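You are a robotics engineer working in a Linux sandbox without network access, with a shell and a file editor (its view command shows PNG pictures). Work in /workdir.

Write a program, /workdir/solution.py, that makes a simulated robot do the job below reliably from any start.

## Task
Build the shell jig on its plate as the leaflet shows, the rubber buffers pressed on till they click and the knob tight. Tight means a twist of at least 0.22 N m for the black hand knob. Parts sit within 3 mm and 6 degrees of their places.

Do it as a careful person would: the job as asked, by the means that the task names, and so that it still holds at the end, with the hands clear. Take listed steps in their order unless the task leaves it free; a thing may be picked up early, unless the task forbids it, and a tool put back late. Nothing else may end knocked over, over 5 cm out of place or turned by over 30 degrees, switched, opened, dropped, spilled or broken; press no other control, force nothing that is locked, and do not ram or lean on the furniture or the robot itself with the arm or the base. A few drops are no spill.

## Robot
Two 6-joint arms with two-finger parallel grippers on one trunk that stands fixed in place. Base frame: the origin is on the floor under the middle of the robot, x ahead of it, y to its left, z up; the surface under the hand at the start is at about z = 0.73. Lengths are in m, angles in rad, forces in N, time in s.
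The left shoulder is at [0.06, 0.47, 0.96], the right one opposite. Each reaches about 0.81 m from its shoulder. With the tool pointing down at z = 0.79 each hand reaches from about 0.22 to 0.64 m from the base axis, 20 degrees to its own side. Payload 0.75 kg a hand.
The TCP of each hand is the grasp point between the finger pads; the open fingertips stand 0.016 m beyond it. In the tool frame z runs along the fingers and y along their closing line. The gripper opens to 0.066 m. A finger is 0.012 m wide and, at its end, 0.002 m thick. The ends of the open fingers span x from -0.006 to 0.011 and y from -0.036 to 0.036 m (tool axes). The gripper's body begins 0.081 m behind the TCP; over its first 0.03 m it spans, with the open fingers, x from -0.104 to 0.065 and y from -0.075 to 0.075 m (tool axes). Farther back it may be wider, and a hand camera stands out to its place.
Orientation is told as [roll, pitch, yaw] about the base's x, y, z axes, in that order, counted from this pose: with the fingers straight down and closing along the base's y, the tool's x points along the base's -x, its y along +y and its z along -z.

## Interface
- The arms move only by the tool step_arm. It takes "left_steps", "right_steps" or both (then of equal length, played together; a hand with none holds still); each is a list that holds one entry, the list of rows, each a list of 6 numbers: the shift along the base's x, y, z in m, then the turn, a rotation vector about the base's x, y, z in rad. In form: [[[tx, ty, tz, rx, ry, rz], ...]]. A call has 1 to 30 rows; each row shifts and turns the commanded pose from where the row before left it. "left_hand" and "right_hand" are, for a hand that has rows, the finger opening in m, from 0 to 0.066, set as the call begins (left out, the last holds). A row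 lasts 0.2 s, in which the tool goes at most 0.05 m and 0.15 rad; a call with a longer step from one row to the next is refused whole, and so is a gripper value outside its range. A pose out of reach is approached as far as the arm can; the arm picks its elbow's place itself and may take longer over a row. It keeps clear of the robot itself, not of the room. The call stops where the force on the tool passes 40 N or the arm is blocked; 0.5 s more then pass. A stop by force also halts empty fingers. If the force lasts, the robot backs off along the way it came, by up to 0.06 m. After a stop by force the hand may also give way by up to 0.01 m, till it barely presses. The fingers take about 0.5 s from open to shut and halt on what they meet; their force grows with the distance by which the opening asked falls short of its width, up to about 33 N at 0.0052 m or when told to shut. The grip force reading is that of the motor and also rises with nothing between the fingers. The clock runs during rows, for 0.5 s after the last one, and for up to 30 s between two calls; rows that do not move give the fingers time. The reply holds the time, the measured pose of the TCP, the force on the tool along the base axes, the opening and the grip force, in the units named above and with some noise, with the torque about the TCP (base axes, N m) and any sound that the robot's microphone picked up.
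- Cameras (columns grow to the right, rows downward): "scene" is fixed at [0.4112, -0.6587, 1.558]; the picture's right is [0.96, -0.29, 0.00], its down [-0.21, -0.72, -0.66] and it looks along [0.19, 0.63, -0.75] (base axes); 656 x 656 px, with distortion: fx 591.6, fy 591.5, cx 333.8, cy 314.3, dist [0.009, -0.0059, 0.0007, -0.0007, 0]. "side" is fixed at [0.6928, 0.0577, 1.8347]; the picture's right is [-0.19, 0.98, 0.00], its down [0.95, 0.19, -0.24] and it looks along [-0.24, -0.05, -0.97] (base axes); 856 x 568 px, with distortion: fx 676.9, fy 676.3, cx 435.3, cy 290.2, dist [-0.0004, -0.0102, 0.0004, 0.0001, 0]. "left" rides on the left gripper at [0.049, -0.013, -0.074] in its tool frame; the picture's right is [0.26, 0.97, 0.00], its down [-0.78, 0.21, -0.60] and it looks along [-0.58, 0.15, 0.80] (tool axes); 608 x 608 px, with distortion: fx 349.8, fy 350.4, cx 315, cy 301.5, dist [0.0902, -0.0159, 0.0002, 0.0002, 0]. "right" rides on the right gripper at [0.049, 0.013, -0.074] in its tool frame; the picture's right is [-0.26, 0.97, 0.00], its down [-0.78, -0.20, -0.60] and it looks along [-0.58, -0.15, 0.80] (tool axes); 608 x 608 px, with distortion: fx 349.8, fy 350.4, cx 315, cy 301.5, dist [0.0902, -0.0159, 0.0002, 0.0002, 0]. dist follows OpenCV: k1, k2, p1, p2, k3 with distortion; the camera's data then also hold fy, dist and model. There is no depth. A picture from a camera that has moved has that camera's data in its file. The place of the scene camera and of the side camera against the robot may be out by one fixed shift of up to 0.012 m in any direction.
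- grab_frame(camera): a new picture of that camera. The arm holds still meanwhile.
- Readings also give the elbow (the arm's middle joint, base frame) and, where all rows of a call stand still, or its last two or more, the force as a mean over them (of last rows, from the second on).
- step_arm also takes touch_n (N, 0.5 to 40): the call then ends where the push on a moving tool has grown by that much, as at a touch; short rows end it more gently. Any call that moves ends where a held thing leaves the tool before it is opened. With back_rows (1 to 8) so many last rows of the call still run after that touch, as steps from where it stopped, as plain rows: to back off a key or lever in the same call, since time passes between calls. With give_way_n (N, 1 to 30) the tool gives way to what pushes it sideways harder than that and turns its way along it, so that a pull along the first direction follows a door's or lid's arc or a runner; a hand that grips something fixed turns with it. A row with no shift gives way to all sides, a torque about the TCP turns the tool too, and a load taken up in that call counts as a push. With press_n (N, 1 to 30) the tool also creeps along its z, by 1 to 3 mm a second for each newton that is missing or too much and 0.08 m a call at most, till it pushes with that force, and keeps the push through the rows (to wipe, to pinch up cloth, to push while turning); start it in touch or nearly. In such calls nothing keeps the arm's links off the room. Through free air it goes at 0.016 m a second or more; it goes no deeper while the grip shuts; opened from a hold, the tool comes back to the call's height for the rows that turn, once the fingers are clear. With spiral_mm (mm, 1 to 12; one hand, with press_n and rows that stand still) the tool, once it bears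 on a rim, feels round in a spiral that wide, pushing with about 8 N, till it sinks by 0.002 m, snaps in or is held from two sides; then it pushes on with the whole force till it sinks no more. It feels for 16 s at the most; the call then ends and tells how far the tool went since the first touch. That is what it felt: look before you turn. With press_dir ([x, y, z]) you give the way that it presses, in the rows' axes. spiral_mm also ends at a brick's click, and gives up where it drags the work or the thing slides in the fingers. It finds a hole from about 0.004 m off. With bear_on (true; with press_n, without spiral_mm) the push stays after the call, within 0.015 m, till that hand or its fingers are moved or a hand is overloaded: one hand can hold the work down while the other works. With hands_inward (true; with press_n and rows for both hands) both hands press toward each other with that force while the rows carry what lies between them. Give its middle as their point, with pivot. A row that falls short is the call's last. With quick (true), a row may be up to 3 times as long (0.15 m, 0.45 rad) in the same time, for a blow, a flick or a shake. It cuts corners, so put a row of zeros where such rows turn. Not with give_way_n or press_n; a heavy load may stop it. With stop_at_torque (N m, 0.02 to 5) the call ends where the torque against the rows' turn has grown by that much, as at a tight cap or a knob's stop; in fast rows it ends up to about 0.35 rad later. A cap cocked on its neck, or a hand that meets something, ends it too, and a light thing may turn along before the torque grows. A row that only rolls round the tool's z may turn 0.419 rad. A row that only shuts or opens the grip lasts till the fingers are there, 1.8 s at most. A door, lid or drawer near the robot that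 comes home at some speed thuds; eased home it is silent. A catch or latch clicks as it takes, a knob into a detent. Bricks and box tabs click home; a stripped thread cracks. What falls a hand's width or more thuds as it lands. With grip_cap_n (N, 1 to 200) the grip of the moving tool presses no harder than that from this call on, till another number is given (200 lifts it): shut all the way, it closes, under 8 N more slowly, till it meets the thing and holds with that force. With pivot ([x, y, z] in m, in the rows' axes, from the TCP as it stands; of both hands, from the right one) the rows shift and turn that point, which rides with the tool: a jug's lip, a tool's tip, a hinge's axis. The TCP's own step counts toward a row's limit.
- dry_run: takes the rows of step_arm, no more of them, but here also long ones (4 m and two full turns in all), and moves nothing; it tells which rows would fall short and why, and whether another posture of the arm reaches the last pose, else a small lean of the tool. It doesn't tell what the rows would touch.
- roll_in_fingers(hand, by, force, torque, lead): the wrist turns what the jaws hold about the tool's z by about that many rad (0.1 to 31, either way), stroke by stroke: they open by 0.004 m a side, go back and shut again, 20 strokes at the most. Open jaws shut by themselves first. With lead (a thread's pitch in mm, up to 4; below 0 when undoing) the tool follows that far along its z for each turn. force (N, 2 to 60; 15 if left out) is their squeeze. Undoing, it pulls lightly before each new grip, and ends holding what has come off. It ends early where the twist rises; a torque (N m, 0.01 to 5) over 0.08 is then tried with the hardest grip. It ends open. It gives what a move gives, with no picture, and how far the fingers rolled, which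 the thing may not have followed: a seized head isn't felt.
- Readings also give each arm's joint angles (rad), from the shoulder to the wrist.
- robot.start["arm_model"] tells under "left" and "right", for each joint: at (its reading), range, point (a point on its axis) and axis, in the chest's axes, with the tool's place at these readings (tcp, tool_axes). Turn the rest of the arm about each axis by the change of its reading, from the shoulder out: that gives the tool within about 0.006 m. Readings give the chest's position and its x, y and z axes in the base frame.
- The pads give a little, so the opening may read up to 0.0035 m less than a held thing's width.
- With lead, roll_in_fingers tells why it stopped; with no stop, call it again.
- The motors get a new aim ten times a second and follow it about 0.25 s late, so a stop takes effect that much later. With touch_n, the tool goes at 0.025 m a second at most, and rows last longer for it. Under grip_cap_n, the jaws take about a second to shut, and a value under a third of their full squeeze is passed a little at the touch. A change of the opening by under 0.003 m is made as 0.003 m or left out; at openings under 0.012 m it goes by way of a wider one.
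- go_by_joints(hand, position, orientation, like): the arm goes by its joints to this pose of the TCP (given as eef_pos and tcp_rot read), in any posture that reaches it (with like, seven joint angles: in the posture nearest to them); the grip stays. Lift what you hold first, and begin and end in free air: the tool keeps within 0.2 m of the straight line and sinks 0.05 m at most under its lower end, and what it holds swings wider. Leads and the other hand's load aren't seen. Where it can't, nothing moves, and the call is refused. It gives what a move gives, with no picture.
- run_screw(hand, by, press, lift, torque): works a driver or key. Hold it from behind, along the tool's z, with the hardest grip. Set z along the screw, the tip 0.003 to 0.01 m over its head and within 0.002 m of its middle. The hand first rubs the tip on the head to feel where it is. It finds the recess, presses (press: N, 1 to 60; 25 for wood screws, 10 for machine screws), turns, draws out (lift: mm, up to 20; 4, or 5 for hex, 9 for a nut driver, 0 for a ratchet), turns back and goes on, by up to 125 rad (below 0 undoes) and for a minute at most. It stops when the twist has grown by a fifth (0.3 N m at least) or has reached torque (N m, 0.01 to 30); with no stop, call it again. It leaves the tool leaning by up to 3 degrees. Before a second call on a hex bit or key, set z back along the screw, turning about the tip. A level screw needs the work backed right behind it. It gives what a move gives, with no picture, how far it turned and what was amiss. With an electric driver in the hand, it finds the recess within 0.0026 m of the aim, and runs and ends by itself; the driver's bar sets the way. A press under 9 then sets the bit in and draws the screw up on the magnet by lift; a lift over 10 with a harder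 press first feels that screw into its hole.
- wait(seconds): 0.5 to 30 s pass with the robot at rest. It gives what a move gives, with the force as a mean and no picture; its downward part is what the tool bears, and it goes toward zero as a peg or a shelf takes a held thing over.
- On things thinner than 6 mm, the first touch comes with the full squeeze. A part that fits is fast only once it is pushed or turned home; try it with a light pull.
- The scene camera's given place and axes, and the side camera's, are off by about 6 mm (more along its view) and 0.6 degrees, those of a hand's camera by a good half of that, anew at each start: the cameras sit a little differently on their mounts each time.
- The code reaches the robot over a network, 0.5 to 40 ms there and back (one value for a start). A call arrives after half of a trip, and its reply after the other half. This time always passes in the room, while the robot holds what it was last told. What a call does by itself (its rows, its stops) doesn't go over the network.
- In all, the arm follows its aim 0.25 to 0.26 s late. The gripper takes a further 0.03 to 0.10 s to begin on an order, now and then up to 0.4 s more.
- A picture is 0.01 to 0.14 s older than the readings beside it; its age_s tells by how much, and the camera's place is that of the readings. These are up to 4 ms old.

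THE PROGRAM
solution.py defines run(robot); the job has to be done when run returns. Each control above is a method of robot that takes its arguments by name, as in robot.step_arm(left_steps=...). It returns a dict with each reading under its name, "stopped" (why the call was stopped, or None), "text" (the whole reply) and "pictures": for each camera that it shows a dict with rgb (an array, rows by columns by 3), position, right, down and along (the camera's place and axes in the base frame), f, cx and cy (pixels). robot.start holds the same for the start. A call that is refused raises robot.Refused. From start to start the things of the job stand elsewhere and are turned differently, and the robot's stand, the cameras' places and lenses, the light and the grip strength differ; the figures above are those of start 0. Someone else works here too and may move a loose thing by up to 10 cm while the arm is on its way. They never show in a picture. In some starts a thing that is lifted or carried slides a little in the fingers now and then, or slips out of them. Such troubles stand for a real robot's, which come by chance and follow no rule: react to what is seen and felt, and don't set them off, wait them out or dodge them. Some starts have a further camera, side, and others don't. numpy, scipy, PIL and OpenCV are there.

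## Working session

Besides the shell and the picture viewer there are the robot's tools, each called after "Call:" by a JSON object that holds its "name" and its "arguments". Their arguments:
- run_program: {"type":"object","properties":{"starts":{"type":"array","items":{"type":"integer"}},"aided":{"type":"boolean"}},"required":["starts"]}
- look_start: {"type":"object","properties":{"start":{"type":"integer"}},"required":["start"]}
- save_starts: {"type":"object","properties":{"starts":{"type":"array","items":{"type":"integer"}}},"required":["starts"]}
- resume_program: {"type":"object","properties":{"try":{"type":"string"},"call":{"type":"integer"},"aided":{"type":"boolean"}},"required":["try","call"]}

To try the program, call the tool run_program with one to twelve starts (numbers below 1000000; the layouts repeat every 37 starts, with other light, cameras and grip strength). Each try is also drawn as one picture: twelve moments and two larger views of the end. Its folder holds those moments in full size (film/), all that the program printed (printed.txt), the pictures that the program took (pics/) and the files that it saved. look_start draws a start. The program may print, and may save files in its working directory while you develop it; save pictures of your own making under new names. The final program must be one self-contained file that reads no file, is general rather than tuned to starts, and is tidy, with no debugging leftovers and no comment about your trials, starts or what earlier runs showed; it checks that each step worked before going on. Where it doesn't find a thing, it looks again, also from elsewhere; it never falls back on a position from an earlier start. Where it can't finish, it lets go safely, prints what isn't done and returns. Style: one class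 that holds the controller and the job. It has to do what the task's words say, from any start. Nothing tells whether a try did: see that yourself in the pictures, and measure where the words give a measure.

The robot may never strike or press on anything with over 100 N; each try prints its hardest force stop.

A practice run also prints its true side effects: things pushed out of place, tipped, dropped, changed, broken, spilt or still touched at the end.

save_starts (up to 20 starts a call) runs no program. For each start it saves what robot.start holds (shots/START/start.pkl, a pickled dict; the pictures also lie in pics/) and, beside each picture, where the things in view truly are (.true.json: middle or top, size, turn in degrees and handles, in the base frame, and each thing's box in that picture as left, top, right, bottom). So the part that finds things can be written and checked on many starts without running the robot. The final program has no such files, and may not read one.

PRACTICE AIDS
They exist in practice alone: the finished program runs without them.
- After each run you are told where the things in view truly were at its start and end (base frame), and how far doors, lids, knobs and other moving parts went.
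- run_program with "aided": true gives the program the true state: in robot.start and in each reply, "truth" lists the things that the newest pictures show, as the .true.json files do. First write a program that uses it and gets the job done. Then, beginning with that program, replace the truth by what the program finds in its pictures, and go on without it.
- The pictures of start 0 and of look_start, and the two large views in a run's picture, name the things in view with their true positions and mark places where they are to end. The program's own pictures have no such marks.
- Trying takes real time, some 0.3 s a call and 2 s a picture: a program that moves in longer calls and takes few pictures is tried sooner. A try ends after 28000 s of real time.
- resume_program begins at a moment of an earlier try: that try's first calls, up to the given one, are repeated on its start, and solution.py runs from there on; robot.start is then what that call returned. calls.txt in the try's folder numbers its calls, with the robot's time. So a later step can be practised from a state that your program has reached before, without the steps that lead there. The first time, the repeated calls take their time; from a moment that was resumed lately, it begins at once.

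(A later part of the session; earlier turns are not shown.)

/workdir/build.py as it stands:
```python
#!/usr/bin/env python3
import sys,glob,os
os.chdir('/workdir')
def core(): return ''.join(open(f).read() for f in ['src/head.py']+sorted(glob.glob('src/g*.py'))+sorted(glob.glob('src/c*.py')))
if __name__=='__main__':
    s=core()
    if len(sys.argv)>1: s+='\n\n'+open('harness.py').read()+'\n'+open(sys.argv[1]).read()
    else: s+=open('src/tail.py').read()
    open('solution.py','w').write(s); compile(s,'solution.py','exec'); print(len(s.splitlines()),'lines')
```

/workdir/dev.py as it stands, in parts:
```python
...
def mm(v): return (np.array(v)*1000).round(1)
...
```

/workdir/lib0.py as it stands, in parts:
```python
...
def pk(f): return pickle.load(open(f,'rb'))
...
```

```bash
cd /workdir && sed -n '8,200p' runs/015_start20/log.txt | cut -c1-170 | grep -v "^  File\|^    " | head -150
```

```text
[16 71s] CHECKPOINT cal
[16 79s] long rib pad [-16.    0.  112.5] lean 5.0
[20 94s] look left im 7 score 0.67 corr [ 0.1 -2.6  1.8 -0.1 -1.2 -0. ]
[20 94s]   follow [-0.8  0.1 -0.8 -0.  -0.1 -0.1]
[21 96s]   settle True 1 from [ 1.4  3.   3.5 -1.5 -1.4  9.2] to [ 0.5  1.   3.7 -0.3 -0.5 -0.8]
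[22 98s]   settle True 0 from [-0.2  2.3  2.7  0.3  0.  -0.3] to [-0.2  2.3  2.7  0.3  0.  -0.3]
[24 104s] gap 0.0115 32.6
[27 121s] watch True
[28 123s] look left im 8 score 0.75 corr [-1.5 -1.2  0.9  0.4 -0.   0.9]
[28 123s]   held True 0.79 part [-0.4  1.9  0.3 -0.2 -0.1  0.3] grip [ 1.9 -0.4 -0.5 -0.1  0.  -0.3]
[29 124s] look right im 9 score 0.72 corr [ 2.3  1.1  1.2 -0.7 -0.5 -0.7]
[29 125s]   held False 0.73 part [ 0.4  0.4  1.  -0.   0.1  0.1] grip [ 0.2  0.5 -0.9  0.   0.  -0.1]
[31 128s] look left im 10 score 0.74 corr [0.  0.1 0.1 0.1 0.1 0.1]
[31 128s]   held True 0.79 part [-0.  -0.2 -0.1  0.  -0.  -0. ] grip [-0.2 -0.   0.1 -0.  -0.   0. ]
[32 129s] look right im 11 score 0.74 corr [-0.4 -0.1 -0.1 -0.2 -0.2 -0.2]
[32 129s]   held False 0.76 part [ 0.4 -0.1 -0.3 -0.   0.1 -0.1] grip [ 0.1  0.4  0.2 -0.  -0.   0. ]
[38 136s]   settle False 6 from [-1.4 -2.2 -3.3  0.4 -0.1 -1.3] to [-9.9 -1.4 -0.6  0.5  2.2  0.6]
[39 137s] look left im 12 score 0.75 corr [-0.5 -0.3  0.8  0.3 -0.   0.2]
[39 137s]   held True 0.79 part [-0.1 -0.1 -0.   0.  -0.  -0. ] grip [-0.1 -0.1  0.   0.  -0.   0. ]
[40 139s] look right im 13 score 0.74 corr [ 0.4 -0.3 -0.2  0.  -0.  -0.1]
[40 139s]   held False 0.75 part [-0.   0.1  0.  -0.   0.1 -0. ] grip [ 0.1  0.1 -0.  -0.   0.   0. ]
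[42 142s]   settle True 2 from [-10.5  -1.7   0.1   0.8   2.2   0.7] to [-12.3  -0.4   0.9  -0.2   1.4  -0.4]
[43 143s] look left im 14 score 0.76 corr [ 0.5 -0.9 -0.5 -0.2  0.  -0. ]
[43 143s]   held True 0.78 part [ 0.1 -0.2  0.   0.   0.  -0. ] grip [-0.2  0.1  0.  -0.  -0.   0. ]
[44 145s] look right im 15 score 0.73 corr [-0.2 -0.1 -0.  -0.1 -0.1 -0.1]
[44 145s]   held False 0.75 part [ 0.2  0.1 -0.1  0.   0.1  0.1] grip [-0.   0.1  0.  -0.  -0.  -0. ]
[47 155s] left -0.0
[48 157s] look left im 16 score 0.79 corr [-0.5 -0.3  0.4 -0.  -0.1 -0. ]
[48 157s]   held True 0.70 part [-0.  0.  0.  0. -0.  0.] grip [ 0. -0. -0. -0.  0. -0.]
[49 159s] look right im 17 score 0.72 corr [ 0.4 -0.4  0.2 -0.1  0.2  0.1]
[49 159s]   held False 0.72 part [-0.8  0.5  0.8  0.1 -0.4  0.2] grip [-0.1 -0.9 -0.3  0.   0.  -0.1]
[49 159s] off [ 3.4 -0.4 -4.9 -0.9  0.3  0.2]
[52 168s] CHECKPOINT rib1
[52 174s] long rib pad [ 16.    0.  112.5] lean 0.0
[55 184s] look left im 18 score 0.71 corr [ 0.3 -0.7  0.2  0.2 -0.3  0.2]
[55 184s]   follow [-0.   1.2  0.  -0.1  0.   0. ]
[56 185s]   settle True 1 from [ 1.2 -4.4 -1.6  0.9 -0.  10.7] to [ 1.7  1.4  4.  -0.2  0.  -1. ]
[57 186s]   settle True 0 from [ 1.7  3.7  5.5 -0.3  0.5 -0.1] to [ 1.7  3.7  5.5 -0.3  0.5 -0.1]
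[59 192s] gap 0.0115 33.4
[62 208s] watch False
[63 210s] look left im 19 score 0.66 corr [-0.1 -0.9  1.  -0.5 -0.2 -0.7]
[63 210s]   held True 0.77 part [ 0.1  2.8 -0.5 -0.3  0.2  0.2] grip [ 2.8  0.1  0.5  0.2  0.  -0.2]
[64 211s] look right im 20 score 0.69 corr [-0.2  0.4 -0.2  0.4 -0.4  0.3]
[64 211s]   held False 0.00 part [0. 0. 0. 0. 0. 0.] grip [0. 0. 0. 0. 0. 0.]
[66 214s] look left im 21 score 0.67 corr [-0.2 -0.6  0.5 -0.2 -0.3 -0.3]
[66 214s]   held True 0.76 part [ 0.1  0.2  0.  -0.   0.   0. ] grip [ 0.2  0.1 -0.   0.  -0.  -0. ]
[67 216s] look right im 22 score 0.67 corr [-0.   0.1 -0.1  0.1 -0.   0. ]
[67 216s]   held False 0.00 part [0. 0. 0. 0. 0. 0.] grip [0. 0. 0. 0. 0. 0.]
[71 222s]   settle True 4 from [-3.2 -3.7  2.4  1.  -0.6  1.1] to [ 4.   4.3  0.2  0.3 -0.6 -0.7]
[72 224s] look left im 23 score 0.72 corr [ 0.1 -0.4 -0.1 -0.3 -0.1 -0.1]
[72 224s]   held True 0.77 part [-0.  -0.1  0.2  0.  -0.   0. ] grip [-0.1 -0.  -0.2 -0.  -0.  -0. ]
[73 225s] look right im 24 score 0.68 corr [ 0.  -0.1  0.  -0.   0.   0. ]
[73 225s]   held False 0.00 part [0. 0. 0. 0. 0. 0.] grip [0. 0. 0. 0. 0. 0.]
[76 242s] left -0.1
[77 244s] look left im 25 score 0.71 corr [-0.8 -0.3  1.  -0.3 -0.3 -0.3]
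[77 244s]   held True 0.69 part [ 0.2  0.2 -0.  -0.   0.   0.1] grip [ 0.2  0.2  0.  -0.   0.  -0.1]
[78 246s] look right im 26 score 0.68 corr [ 0.  -0.3 -0.1  0.2 -0.   0.2]
[78 246s]   held False 0.00 part [0. 0. 0. 0. 0. 0.] grip [0. 0. 0. 0. 0. 0.]
[78 246s] off [ 0.6 -0.2 -4.6 -1.   0.1 -0.3]
[81 254s] CHECKPOINT rib2
[81 258s] tall rib pad [ -4.    0.  117.5] lean 20.0
[84 268s] look left im 27 score 0.66 corr [ 1.3 -0.9 -0.1 -0.3  0.1 -0.2]
[84 268s]   follow [ 1.8  0.2 -0.4  0.1  0.3 -0.2]
[85 269s]   settle True 1 from [-0.2 -1.4 -1.7 -3.5  0.5 10.2] to [-4.9 -0.4 -2.7  0.5 -0.8  0.4]
[91 276s]   settle True 5 from [-0.   8.8 -0.2 -1.9  1.2 -1.4] to [-9.3 -3.8 -1.3  0.7  0.1  0.2]
[93 285s] gap 0.0112 33.3
[94 292s] watch False
[95 294s] look left im 28 score 0.79 corr [-1.4 -0.7 -0.7 -0.6 -0.9  0.1]
[95 294s]   held True 0.67 part [ 6.7 -3.2  2.2  0.7  0.9 -0.1] grip [-7.  -3.2  0.3 -0.3  0.1  0.2]
[96 295s] look right im 29 score 0.66 corr [ 0.  -0.2 -0.1  0.1 -0.1  0.2]
[96 295s]   held False 0.00 part [0. 0. 0. 0. 0. 0.] grip [0. 0. 0. 0. 0. 0.]
[98 298s] look left im 30 score 0.76 corr [ 0.3  0.1 -1.4 -0.5 -0.4  0.1]
[98 298s]   held True 0.68 part [-0.2  0.1 -0.   0.  -0.  -0.1] grip [ 0.2  0.1 -0.  -0.   0.   0.1]
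[99 300s] look right im 31 score 0.66 corr [ 0.  -0.  -0.1  0.1 -0.   0.1]
[99 300s]   held False 0.00 part [0. 0. 0. 0. 0. 0.] grip [0. 0. 0. 0. 0. 0.]
[105 309s]   settle False 6 from [-4.1 -6.2  4.5  0.7  0.4  2.6] to [13.7 -3.  -1.  -0.  -1.7 -0.4]
[106 310s] look left im 32 score 0.78 corr [-0.  -0.9 -0.5 -0.1 -0.1  0.4]
[106 310s]   held True 0.69 part [-0.2  0.3  0.1 -0.  -0.  -0. ] grip [ 0.2  0.3 -0.2  0.   0.   0. ]
[107 312s] look right im 33 score 0.68 corr [ 0.1 -0.1 -0.1  0.   0.   0.1]
[107 312s]   held False 0.00 part [0. 0. 0. 0. 0. 0.] grip [0. 0. 0. 0. 0. 0.]
[113 323s]   settle False 6 from [13.4 -3.6 -1.4 -0.1 -1.8  0. ] to [ 2.4 -5.3  4.   0.5 -1.7  3.6]
[114 325s] look left im 34 score 0.75 corr [ 0.9 -0.  -0.5 -0.3  0.1  0.1]
[114 325s]   held True 0.68 part [-0.3  0.3  0.  -0.  -0.  -0. ] grip [ 0.3  0.3 -0.1  0.   0.   0. ]
[115 326s] look right im 35 score 0.68 corr [ 0.  -0.  -0.1  0.  -0.   0.1]
[115 326s]   held False 0.00 part [0. 0. 0. 0. 0. 0.] grip [0. 0. 0. 0. 0. 0.]
[121 335s]   settle False 6 from [ 2.9 -5.1  3.5  0.2 -1.6  3.7] to [ 6.  -3.   2.6  0.2 -1.2  1.1]
[123 349s] look left im 36 score 0.72 corr [ 0.5  0.1 -0.8  0.1  0.3  0.4]
[123 349s]   held True 0.65 part [-0.2 -0.4  0.1  0.1 -0.  -0. ] grip [ 0.2 -0.4 -0.2 -0.   0.   0. ]
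[124 351s] look right im 37 score 0.70 corr [ 0. -0. -0.  0.  0.  0.]
[124 351s]   held False 0.00 part [0. 0. 0. 0. 0. 0.] grip [0. 0. 0. 0. 0. 0.]
[130 367s]   settle False 6 from [-4.4 -5.2  1.9  2.7  0.7  2. ] to [ 1.  -3.4 -0.8  0.9 -0.5 -0.2]
[131 368s] look left im 38 score 0.77 corr [-0.2 -0.9 -0.  -0.3  0.3 -0.3]
[131 368s]   held True 0.65 part [-0.1 -0.4 -0.   0.1 -0.  -0. ] grip [ 0.1 -0.4 -0.  -0.   0.   0. ]
[132 371s] look right im 39 score 0.70 corr [ 0.  0. -0. -0.  0.  0.]
[132 371s]   held False 0.00 part [0. 0. 0. 0. 0. 0.] grip [0. 0. 0. 0. 0. 0.]
[138 385s]   settle False 6 from [ 0.7 -4.6 -0.9  0.6 -0.2 -0.5] to [ 4.4 -5.5  5.9 -0.4 -0.3  2.5]
[139 387s] look left im 40 score 0.75 corr [-1.2 -0.5  0.7 -0.3  0.4  0.1]
[139 387s]   held True 0.63 part [-0.1 -0.5  0.   0.1 -0.  -0. ] grip [ 0.1 -0.5 -0.  -0.   0.   0. ]
[140 389s] look right im 41 score 0.69 corr [ 0.  0. -0. -0. -0.  0.]
[140 389s]   held False 0.00 part [0. 0. 0. 0. 0. 0.] grip [0. 0. 0. 0. 0. 0.]
[145 403s]   settle True 5 from [ 3.2 -6.5  6.6 -0.7  0.1  2.6] to [ 2.6 -3.1  0.1 -0.4 -0.4  0.7]
[147 421s] left -0.4
[148 423s] look left im 42 score 0.69 corr [-0.3 -1.4  1.1 -0.1  0.8 -0.2]
[148 423s]   held True 0.71 part [ 0.   0.1  0.1  0.  -0.  -0. ] grip [-0.1  0.1 -0.1 -0.  -0.   0. ]
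[149 425s] look right im 43 score 0.67 corr [ 0.   0.1 -0.  -0.  -0.   0. ]
[149 425s]   held False 0.00 part [0. 0. 0. 0. 0. 0.] grip [0. 0. 0. 0. 0. 0.]
[149 425s] off [-4.5 -6.7 -3.5  1.5 -0.7 -0.7]
[152 433s] CHECKPOINT rib3
[152 437s] low rib pad [ 0.   0.  99.8] lean 5.0
[155 445s] look left im 44 score 0.69 corr [-1.1 -0.4  0.8  0.3 -0.1  0.2]
[155 445s]   follow [ 2.2 -0.2 -1.3  0.1  0.1  0. ]
[156 446s]   settle True 1 from [-7.2 -7.1  5.  -1.3 -1.3  9.6] to [-2.1  5.2  5.7 -0.1 -0.2 -0.7]
[162 454s]   settle False 5 from [-2.7  2.2  3.5 -0.9  0.1 -1.3] to [ -7.  -12.9  -1.9   1.4  -0.4   0.4]
[164 463s] gap 0.0112 33.1
   STOPPED 165 stopped in row 20 (left hand): the held thing left the tool; the commanded pose is now the measured one
Traceback (most recent call last):
RuntimeError: the left arm was stopped on its way
```

```bash
cd /workdir && sed -n '9,62p' runs/015_start6/log.txt | cut -c1-170
```

```text
[17 75s] long rib pad [ 16.    0.  112.5] lean 30.0
[20 84s] look left im 7 score 0.66 corr [ 5.4 -2.6  2.2 -1.5 -0.8 -3.2]
[20 84s]   follow [-0.3 -0.1  0.4  0.1 -0.   0. ]
[21 85s]   settle True 1 from [ 4.4  2.6 -0.4 -8.  -1.5  5.8] to [ 0.1  1.6 -1.6 -0.3  0.7 -0.2]
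[23 88s]   settle True 1 from [-2.   3.5 -2.1 -1.   0.3 -0.7] to [-1.4 -0.  -0.9 -0.2  0.5 -0.4]
[25 93s] gap 0.0115 32.7
[30 119s] watch True
[31 122s] look left im 8 score 0.71 corr [ 1.8  0.1  4.  -1.   0.  -0.6]
[31 123s]   held True 0.73 part [ 2.5  5.7 -1.3 -0.5 -0.4  0.4] grip [ 5.6  2.5 -1.8 -0.8  0.1 -0. ]
[32 124s] look right im 9 score 0.75 corr [-0.5 -0.1 -0.1 -0.1 -0.1 -1. ]
[32 124s]   held False 0.76 part [-4.  -0.2  0.6  0.   0.4  0.3] grip [-0.4 -3.1  0.2  0.2 -0.1 -0.3]
[34 129s] look left im 10 score 0.72 corr [ 0.7 -0.2  0.5 -0.3 -0.3 -0.1]
[34 129s]   held True 0.71 part [-0.1  0.8  0.2 -0.1 -0.  -0. ] grip [ 0.5 -0.1 -0.5 -0.   0.   0.1]
[35 130s] look right im 11 score 0.76 corr [ 0.  -0.4  0.  -0.1 -0.1 -0.1]
[35 130s]   held False 0.76 part [-0.5 -0.3 -0.5  0.   0.1 -0. ] grip [-0.2 -0.3  0.5  0.  -0.  -0. ]
[41 137s]   settle False 6 from [-4.2  5.2  2.6 -0.8 -1.   0.3] to [-10.8   6.2   0.8   0.6  -0.1   1.8]
[42 139s] look left im 12 score 0.75 corr [ 0.9 -1.3  1.2 -0.6 -0.3 -0.3]
[42 139s]   held True 0.71 part [ 0.1 -0.6  0.1  0.1 -0.  -0. ] grip [-0.5  0.1  0.3 -0.   0.   0. ]
[43 140s] look right im 13 score 0.76 corr [-0.1 -0.1  0.1  0.1 -0.2 -0.1]
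[43 140s]   held False 0.76 part [-0.   0.5 -0.   0.1  0.2  0.3] grip [-0.2 -0.5  0.2  0.  -0.  -0.1]
[49 148s]   settle False 6 from [-9.8  4.7  1.9  0.1 -0.1  1.7] to [ 5.1 -2.9  6.5 -0.1 -0.6 -0.9]
[50 150s] look left im 14 score 0.73 corr [ 0.2 -0.4  0.6 -0.  -0.4  0.2]
[50 150s]   held True 0.72 part [-0.  -0.1  0.   0.  -0.  -0. ] grip [-0.1 -0.   0.  -0.   0.   0. ]
[51 151s] look right im 15 score 0.77 corr [ 0.9 -0.5  0.2 -0.2  0.3  0.1]
[51 151s]   held False 0.77 part [-0.1 -0.  -0.2  0.   0.1 -0. ] grip [-0.   0.1  0.1  0.  -0.   0. ]
[57 157s]   settle False 6 from [ 5.1 -3.4  6.9 -0.1 -0.9 -0.8] to [-3.5  2.4  2.2 -0.7  0.2  1.3]
[60 169s] left 0.8
[61 170s] look left im 16 score 0.76 corr [ 0.2 -0.5  0.8 -0.1 -0.6 -0.3]
[61 170s]   held True 0.68 part [-0.1  0.4 -0.1 -0.  -0.   0. ] grip [ 0.4 -0.2 -0.1  0.   0.  -0. ]
[62 172s] look right im 17 score 0.76 corr [ 0.6 -0.6  0.2 -0.3  0.1  0.2]
[62 172s]   held False 0.75 part [ 1.   0.2 -0.6  0.   0.2 -0.1] grip [ 0.   0.6  0.1 -0.  -0.   0. ]
[62 172s] off [-1.9  0.3  1.2 -0.6 -0.1  0.5]
[65 178s] CHECKPOINT rib1
[65 183s] long rib pad [-16.    0.  112.5] lean 20.0
[68 191s] look left im 18 score 0.68 corr [ 1.1 -0.2 -0.   0.3 -0.1  0.1]
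[68 191s]   follow [ 0.2 -0.3  1.2  0.1  0.1  0. ]
[69 192s]   settle True 1 from [ 0.9  2.7  4.4 -3.   0.9 11.1] to [ 0.8 10.2 -7.1 -0.9 -0.1 -1.2]
[71 193s]   settle True 1 from [-3.1  0.2  3.9  0.2  0.3 -1. ] to [-6.2 -2.8 -7.   0.4 -0.2  0.4]
[73 197s] gap 0.0115 33.0
[77 221s] watch True
[78 223s] look left im 19 score 0.66 corr [-0.8  0.5  0.   0.5 -0.   0.2]
[78 223s]   held True 0.73 part [-0.2 -1.6 -1.7  0.2  0.   0.5] grip [-0.9 -0.2  2.2 -0.1  0.1 -0.5]
[79 225s] look right im 20 score 0.72 corr [ 0.5 -0.6 -0.5 -0.1 -0.4 -0.3]
[79 225s]   held False 0.75 part [-0.7  0.   0.3 -0.   0.   0.1] grip [ 0.  -0.7 -0.2  0.1 -0.  -0.1]
[81 229s] look left im 21 score 0.66 corr [-0.4  0.4 -0.   0.4 -0.3  0.3]
[81 229s]   held True 0.73 part [ 0.1  0.  -0.   0.  -0.  -0. ] grip [ 0.   0.1  0.  -0.   0.   0. ]
[82 230s] look right im 22 score 0.71 corr [ 0.1 -0.2  0.2 -0.  -0.1 -0.1]
[82 230s]   held False 0.76 part [ 0.9 -0.1 -0.1 -0.1  0.3 -0.1] grip [ 0.3  0.9 -0.2  0.1 -0.   0. ]
[88 238s]   settle False 6 from [-5.7 -3.9 -0.8  0.7 -1.1  2.3] to [ 6.5 15.3 -1.9 -1.5  1.6 -0.3]
[89 240s] look left im 23 score 0.68 corr [-1.   0.5  0.1  0.1 -0.   0.2]
[89 240s]   held True 0.73 part [ 0.1 -0.1 -0.   0.  -0.   0. ] grip [-0.1  0.1  0.1 -0.   0.  -0. ]
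[90 241s] look right im 24 score 0.69 corr [ 1.   0.1 -0.4 -0.2 -0.   0. ]
[90 242s]   held False 0.77 part [-0.9  0.2  0.2  0.  -0.2  0. ] grip [ 0.  -0.7  0.  -0.   0.   0. ]
[96 251s]   settle False 6 from [ 4.8 15.9 -1.6 -1.4  1.5 -0.1] to [ 1.8 -2.7  6.4  0.6 -0.9  1. ]
```

```bash
cd /workdir && grep -v "look\|held\|settle" runs/015_start6/log.txt | cut -c1-190; sed -n '63,100p' runs/015_start6/log.txt | grep -v "look right\|look left" | cut -c1-150
```

```text
[3 17s] board 0.6303404154851387 [0.52281682 0.02335461 0.742     ]
[17 71s] CHECKPOINT cal
[17 75s] long rib pad [ 16.    0.  112.5] lean 30.0
[20 84s]   follow [-0.3 -0.1  0.4  0.1 -0.   0. ]
[25 93s] gap 0.0115 32.7
[30 119s] watch True
[60 169s] left 0.8
[62 172s] off [-1.9  0.3  1.2 -0.6 -0.1  0.5]
[65 178s] CHECKPOINT rib1
[65 183s] long rib pad [-16.    0.  112.5] lean 20.0
[68 191s]   follow [ 0.2 -0.3  1.2  0.1  0.1  0. ]
[73 197s] gap 0.0115 33.0
[77 221s] watch True
[107 277s] left 5.9
[109 281s] off [-4.  -1.5 11.2  2.4  0.8  6. ]
[112 289s] CHECKPOINT rib2
[112 292s] tall rib pad [-44.    0.   77.9] lean 25.0
[116 305s]   follow [ 1.4 -0.9  1.9  0.6  0.3 -0.2]
[123 320s] gap 0.0115 32.6
[124 331s] watch False
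   STOPPED 179 stopped in row 6 (left hand): the force on the tool passed its limit at 40 N (the readings are from after the stop); the commanded pose is now the measured one
[179 484s] left 42.5
[181 487s] off [-52.1 -47.    9.3  12.4  -9.7  42.5]
[184 493s] CHECKPOINT rib3
[184 496s] low rib pad [-48.    0.   54.8] lean 15.0
[187 505s]   follow [ 2.1 -0.2  4.   0.2  0.4 -0.3]
[198 518s] gap 0.0115 32.8
[199 525s] watch False
[254 674s] left 42.3
[256 677s] off [-52.3 -47.2  19.1  11.2  -7.7  41.8]
[259 691s] CHECKPOINT rib4
[259 692s] low rib pad [-44.    0.   54.8] lean 50.0
[263 723s]   follow [ 1.7 -1.  -0.6  0.2  0.1 -0.4]
[274 766s] gap 0.0115 32.8
[276 776s] watch False
[331 900s] left 25.2
[333 904s] off [-13.5   5.7   8.3   1.5  -5.4  25.9]
[336 924s] CHECKPOINT rib5
[97 253s]   held True 0.74 part [-0.   0.1 -0.1 -0.  -0.   0. ] grip [ 0.1 -0.   0.  -0.   0.  -0. ]
[98 254s]   held False 0.76 part [ 0.   0.4 -0.2 -0.  -0.  -0.1] grip [ 0.2  0.  -0.  -0.   0.   0. ]
[104 264s]   settle False 6 from [ 1.3 -1.8  5.8  0.7 -1.   0.9] to [-3.7  2.7  0.   0.5 -2.7  1.9]
[107 277s] left 5.9
[108 279s]   held True 0.00 part [0. 0. 0. 0. 0. 0.] grip [0. 0. 0. 0. 0. 0.]
[109 281s]   held False 0.00 part [0. 0. 0. 0. 0. 0.] grip [0. 0. 0. 0. 0. 0.]
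[109 281s] off [-4.  -1.5 11.2  2.4  0.8  6. ]
[112 289s] CHECKPOINT rib2
[112 292s] tall rib pad [-44.    0.   77.9] lean 25.0
[116 305s]   follow [ 1.4 -0.9  1.9  0.6  0.3 -0.2]
[119 308s]   settle True 3 from [-4.6  2.3  1.4 -4.9 -0.5  7.6] to [-3.6 -7.3 -2.9 -0.2  0.  -0.6]
[121 312s]   settle True 1 from [-0.5  1.7  2.1 -0.3 -0.5 -0.7] to [-0.9  1.6  2.8 -0.1 -0.5 -0.6]
[123 320s] gap 0.0115 32.6
[124 331s] watch False
[125 333s]   held True 0.68 part [ 2.2 -2.  -3.2  0.7  0.1  1.5] grip [-0.6 -2.   3.8 -1.1  0.1 -1. ]
[126 335s]   held False 0.00 part [0. 0. 0. 0. 0. 0.] grip [0. 0. 0. 0. 0. 0.]
[128 338s]   held True 0.68 part [-0.2 -0.6 -0.6  0.1 -0.   0. ] grip [ 0.5 -0.6  0.5 -0.1  0.   0.1]
[129 340s]   held False 0.00 part [0. 0. 0. 0. 0. 0.] grip [0. 0. 0. 0. 0. 0.]
[135 349s]   settle False 6 from [-6.  -8.1  3.3  1.6 -0.3  2.5] to [ 5.2  2.1  2.2 -0.3  0.5  0.6]
[136 350s]   held True 0.70 part [-0.1 -0.3 -0.1  0.1 -0.   0. ] grip [ 0.2 -0.3  0.  -0.   0.   0. ]
[137 352s]   held False 0.00 part [0. 0. 0. 0. 0. 0.] grip [0. 0. 0. 0. 0. 0.]
[143 363s]   settle False 6 from [ 4.6  0.9  1.7 -0.1  0.7  0.9] to [-4.7 -1.4  4.9  1.3 -1.6  1. ]
[144 365s]   held True 0.71 part [-0.1 -0.1 -0.1  0.  -0.  -0. ] grip [ 0.2 -0.1  0.  -0.   0.   0. ]
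[145 367s]   held False 0.00 part [0. 0. 0. 0. 0. 0.] grip [0. 0. 0. 0. 0. 0.]
[151 379s]   settle False 6 from [-5.3 -1.4  5.4  1.  -1.1  1.2] to [ 9.4 -2.9  3.5  0.1 -0.8 -1.5]
```

View /workdir/runs/015_start20/film.png

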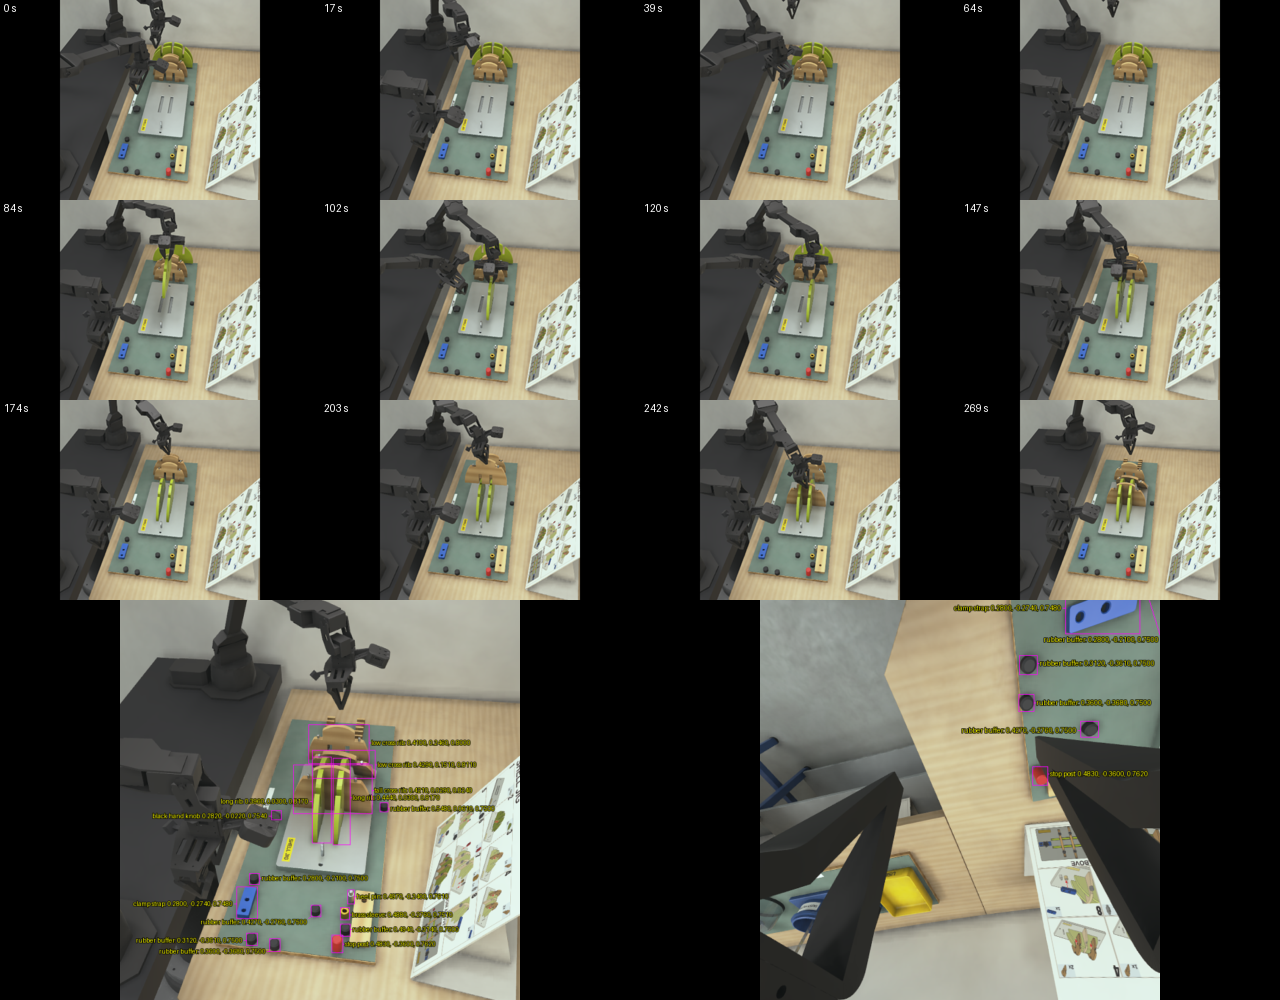

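```bash
cd /workdir && cat > t.py <<'E'
from dev import *
D=pk('runs/015_start20/dev.pkl')
for n,k,x in D['log'][-3:]:
    print(n,len(k.get('left_steps',[[]])[0]),x['text'][:420].replace('\n',' | '))
r=np.array(D['log'][-1][1]['left_steps'][0]); print(mm(np.cumsum(r[:,:3],0))[::2].tolist())
D=pk('runs/015_start6/dev.pkl')
for d in D['drives']:
    if d.side=='left' and (83<=d.n<=104): print(d.n,d.rows,'want',mm(d.goal-d.q0),'got',mm(d.q-d.q0),'aim-q',mm(d.aim-d.q))
print(d.q)
E
python3 t.py
```

```text
step_arm 4 time_s: 261.8 | left_eef_pos: [0.4146, 0.3328, 0.853] | left_tcp_rot: [-0.01, -0.078, -0.004] | left_contact_force: [2.6, -0.2, 1.2] | left_mean force: [2.91, -0.9, 0.78] | left_moment: [-0.02, 0.22, 0.03] | left_finger_gap: 0.0112 | left_gripper_force: 33.1 | left_joint angles: [0.379, 0.239, 0.0, 1.997, -0.026, 0.829, 0.393] | left_elbow: [0.1799, 0.4221, 1.2369] | right_eef_pos: [0.2983, -0.4455, 1.038] | right_tcp_rot: [-0.014, -0.019
step_arm 8 time_s: 263.9 | left_eef_pos: [0.4157, 0.3319, 0.8829] | left_tcp_rot: [-0.014, -0.08, -0.004] | left_contact_force: [0.4, -1.4, -7.8] | left_moment: [0.02, -0.3, -0.06] | left_finger_gap: 0.0112 | left_gripper_force: 33.1 | left_joint angles: [0.379, 0.183, 0.0, 1.958, -0.019, 0.922, 0.386] | left_elbow: [0.1648, 0.4279, 1.2441] | right_eef_pos: [0.2983, -0.4455, 1.038] | right_tcp_rot: [-0.014, -0.019, 0.073] | right_contact_force: [0.2
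step_arm 25 time_s: 269.4 | left_eef_pos: [0.4328, 0.1244, 1.0049] | left_tcp_rot: [-0.007, -0.077, -0.016] | left_contact_force: [3.1, -3.6, 2.4] | left_moment: [0.12, 0.28, -0.01] | left_finger_gap: 0.0 | left_gripper_force: 23.2 | left_joint angles: [0.766, 0.501, 0.0, 1.038, -0.045, 1.543, 0.749] | left_elbow: [0.2011, 0.334, 1.1949] | right_eef_pos: [0.2983, -0.4455, 1.038] | right_tcp_rot: [-0.014, -0.019, 0.073] | right_contact_force: [0.7, -0
[[0.5, -0.6, 19.7], [-1.3, -0.1, 59.2], [-3.2, 0.4, 98.6], [-4.1, 0.7, 118.3], [9.4, -31.1, 114.2], [18.1, -64.1, 117.9], [23.2, -98.2, 119.9], [24.4, -133.1, 120.3], [21.7, -168.1, 119.2], [14.9, -202.8, 116.7], [4.2, -236.6, 112.7], [2.4, -234.8, 115.5], [2.4, -234.8, 115.5]]
83 1 want [1.2 3.5 0.  0.  4.5 0. ] got [ 0.1  1.2 -2.   0.   6.9  0. ] aim-q [  3.9 -11.1 -11.1  -8.4  -1.4   0.1]
84 1 want [1.2 2.2 0.  0.  0.  0. ] got [ 0.2  0.3  0.   0.1 -0.2  0. ] aim-q [  4.6  -9.9 -13.2  -8.4  -2.    0.1]
85 1 want [1.  1.9 0.  0.  0.  0. ] got [-0.1  5.7 -1.7 -0.1  1.4 -3. ] aim-q [  5.4 -14.3 -11.4  -8.2  -3.5   3.1]
86 1 want [ 1.3 -3.2  0.   0.   0.   2.7] got [ 1.2 -5.2 -2.6 -2.1  4.1  3. ] aim-q [  5.2 -48.7 -10.5  -6.2  -6.2   2.8]
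87 1 want [ 1.2  4.6  0.   0.  -3.5  0. ] got [  0.2  -0.    6.7   0.  -12.3  -3. ] aim-q [  6.1  -7.4 -19.8  -8.4   3.8   3.1]
88 1 want [0.8 0.  0.  0.  4.6 3.8] got [  0.9   5.9 -10.    0.2  24.4   0. ] aim-q [  5.6 -37.9  -3.1  -8.5 -12.8   6.9]
91 1 want [  0.    0.    0.    0.  -12.2   3.3] got [  0.1  -0.6   0.5  -2.2 -15.7   3. ] aim-q [ -0.1 -31.5 -13.6  -6.2  -1.6   3.4]
92 1 want [1.3 0.  0.  0.  3.4 0. ] got [ 0.5 -0.3 -0.3 -4.9  6.8  0. ] aim-q [  3.6 -31.8 -12.9  -3.6  -0.1   0.1]
93 1 want [ 0.   0.   0.   6.5 -3.3  0. ] got [ 0.5 -0.6  0.5  0.2 -6.2  0. ] aim-q [ -0.5 -31.4 -13.6   0.9  -2.2   0.1]
94 1 want [-7.8  0.   0.  20.6  0.  -9.1] got [ -9.4  -0.7   0.3  19.3  -0.4 -10. ] aim-q [ -1.2 -31.4 -13.5   0.7  -1.7  -2.1]
95 1 want [2.3 0.  0.  0.  0.  0. ] got [ 3.8  0.  -0.5 -2.4 -0.5 -2. ] aim-q [  2.4 -32.  -12.7  -5.7  -1.6   2.1]
96 1 want [0.  2.5 0.  0.  0.  3.4] got [ 0.  -0.1  0.1  0.  -1.9  0. ] aim-q [ -0.  -10.7 -13.2  -8.1  -0.3   6.5]
99 1 want [0.  0.  0.  0.  4.4 4.6] got [ 0.  -0.2  2.  -3.   4.1  5. ] aim-q [ -0.  -31.8 -15.1  -5.2   1.1   2.7]
100 1 want [1.3 0.  0.  0.  0.  4.1] got [-0.5  0.7 -4.1 -0.3  2.5 -1. ] aim-q [  4.6 -32.7  -9.   -7.9  -4.6   8.1]
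101 1 want [2.  0.  0.  0.  0.  2.2] got [ 1.9  0.9 -4.8  0.1  4.8  1. ] aim-q [  4.1 -33.   -8.3  -8.3  -6.9   7.8]
102 1 want [ 0.   3.7  0.   0.  -2.6  0. ] got [-0.3  6.8 -3.9 -0.2 -2.9 -1. ] aim-q [  0.3 -16.5  -9.3  -8.1  -4.8   1.1]
103 1 want [0.  0.  0.  0.  2.3 2.4] got [-0.9 -0.2 -6.7 -4.6  9.4  3. ] aim-q [  0.9 -31.9  -6.4  -3.6  -5.9   2.5]
104 1 want [4.  2.2 0.  0.  0.  0. ] got [-0.1  0.3 -0.2 -0.  -6.4 -3. ] aim-q [  6.9 -11.5 -12.9  -8.3   4.3   3.1]
[-1.11524454  0.96207882  0.72778157  0.78399023  1.23566141  1.794     ]
```

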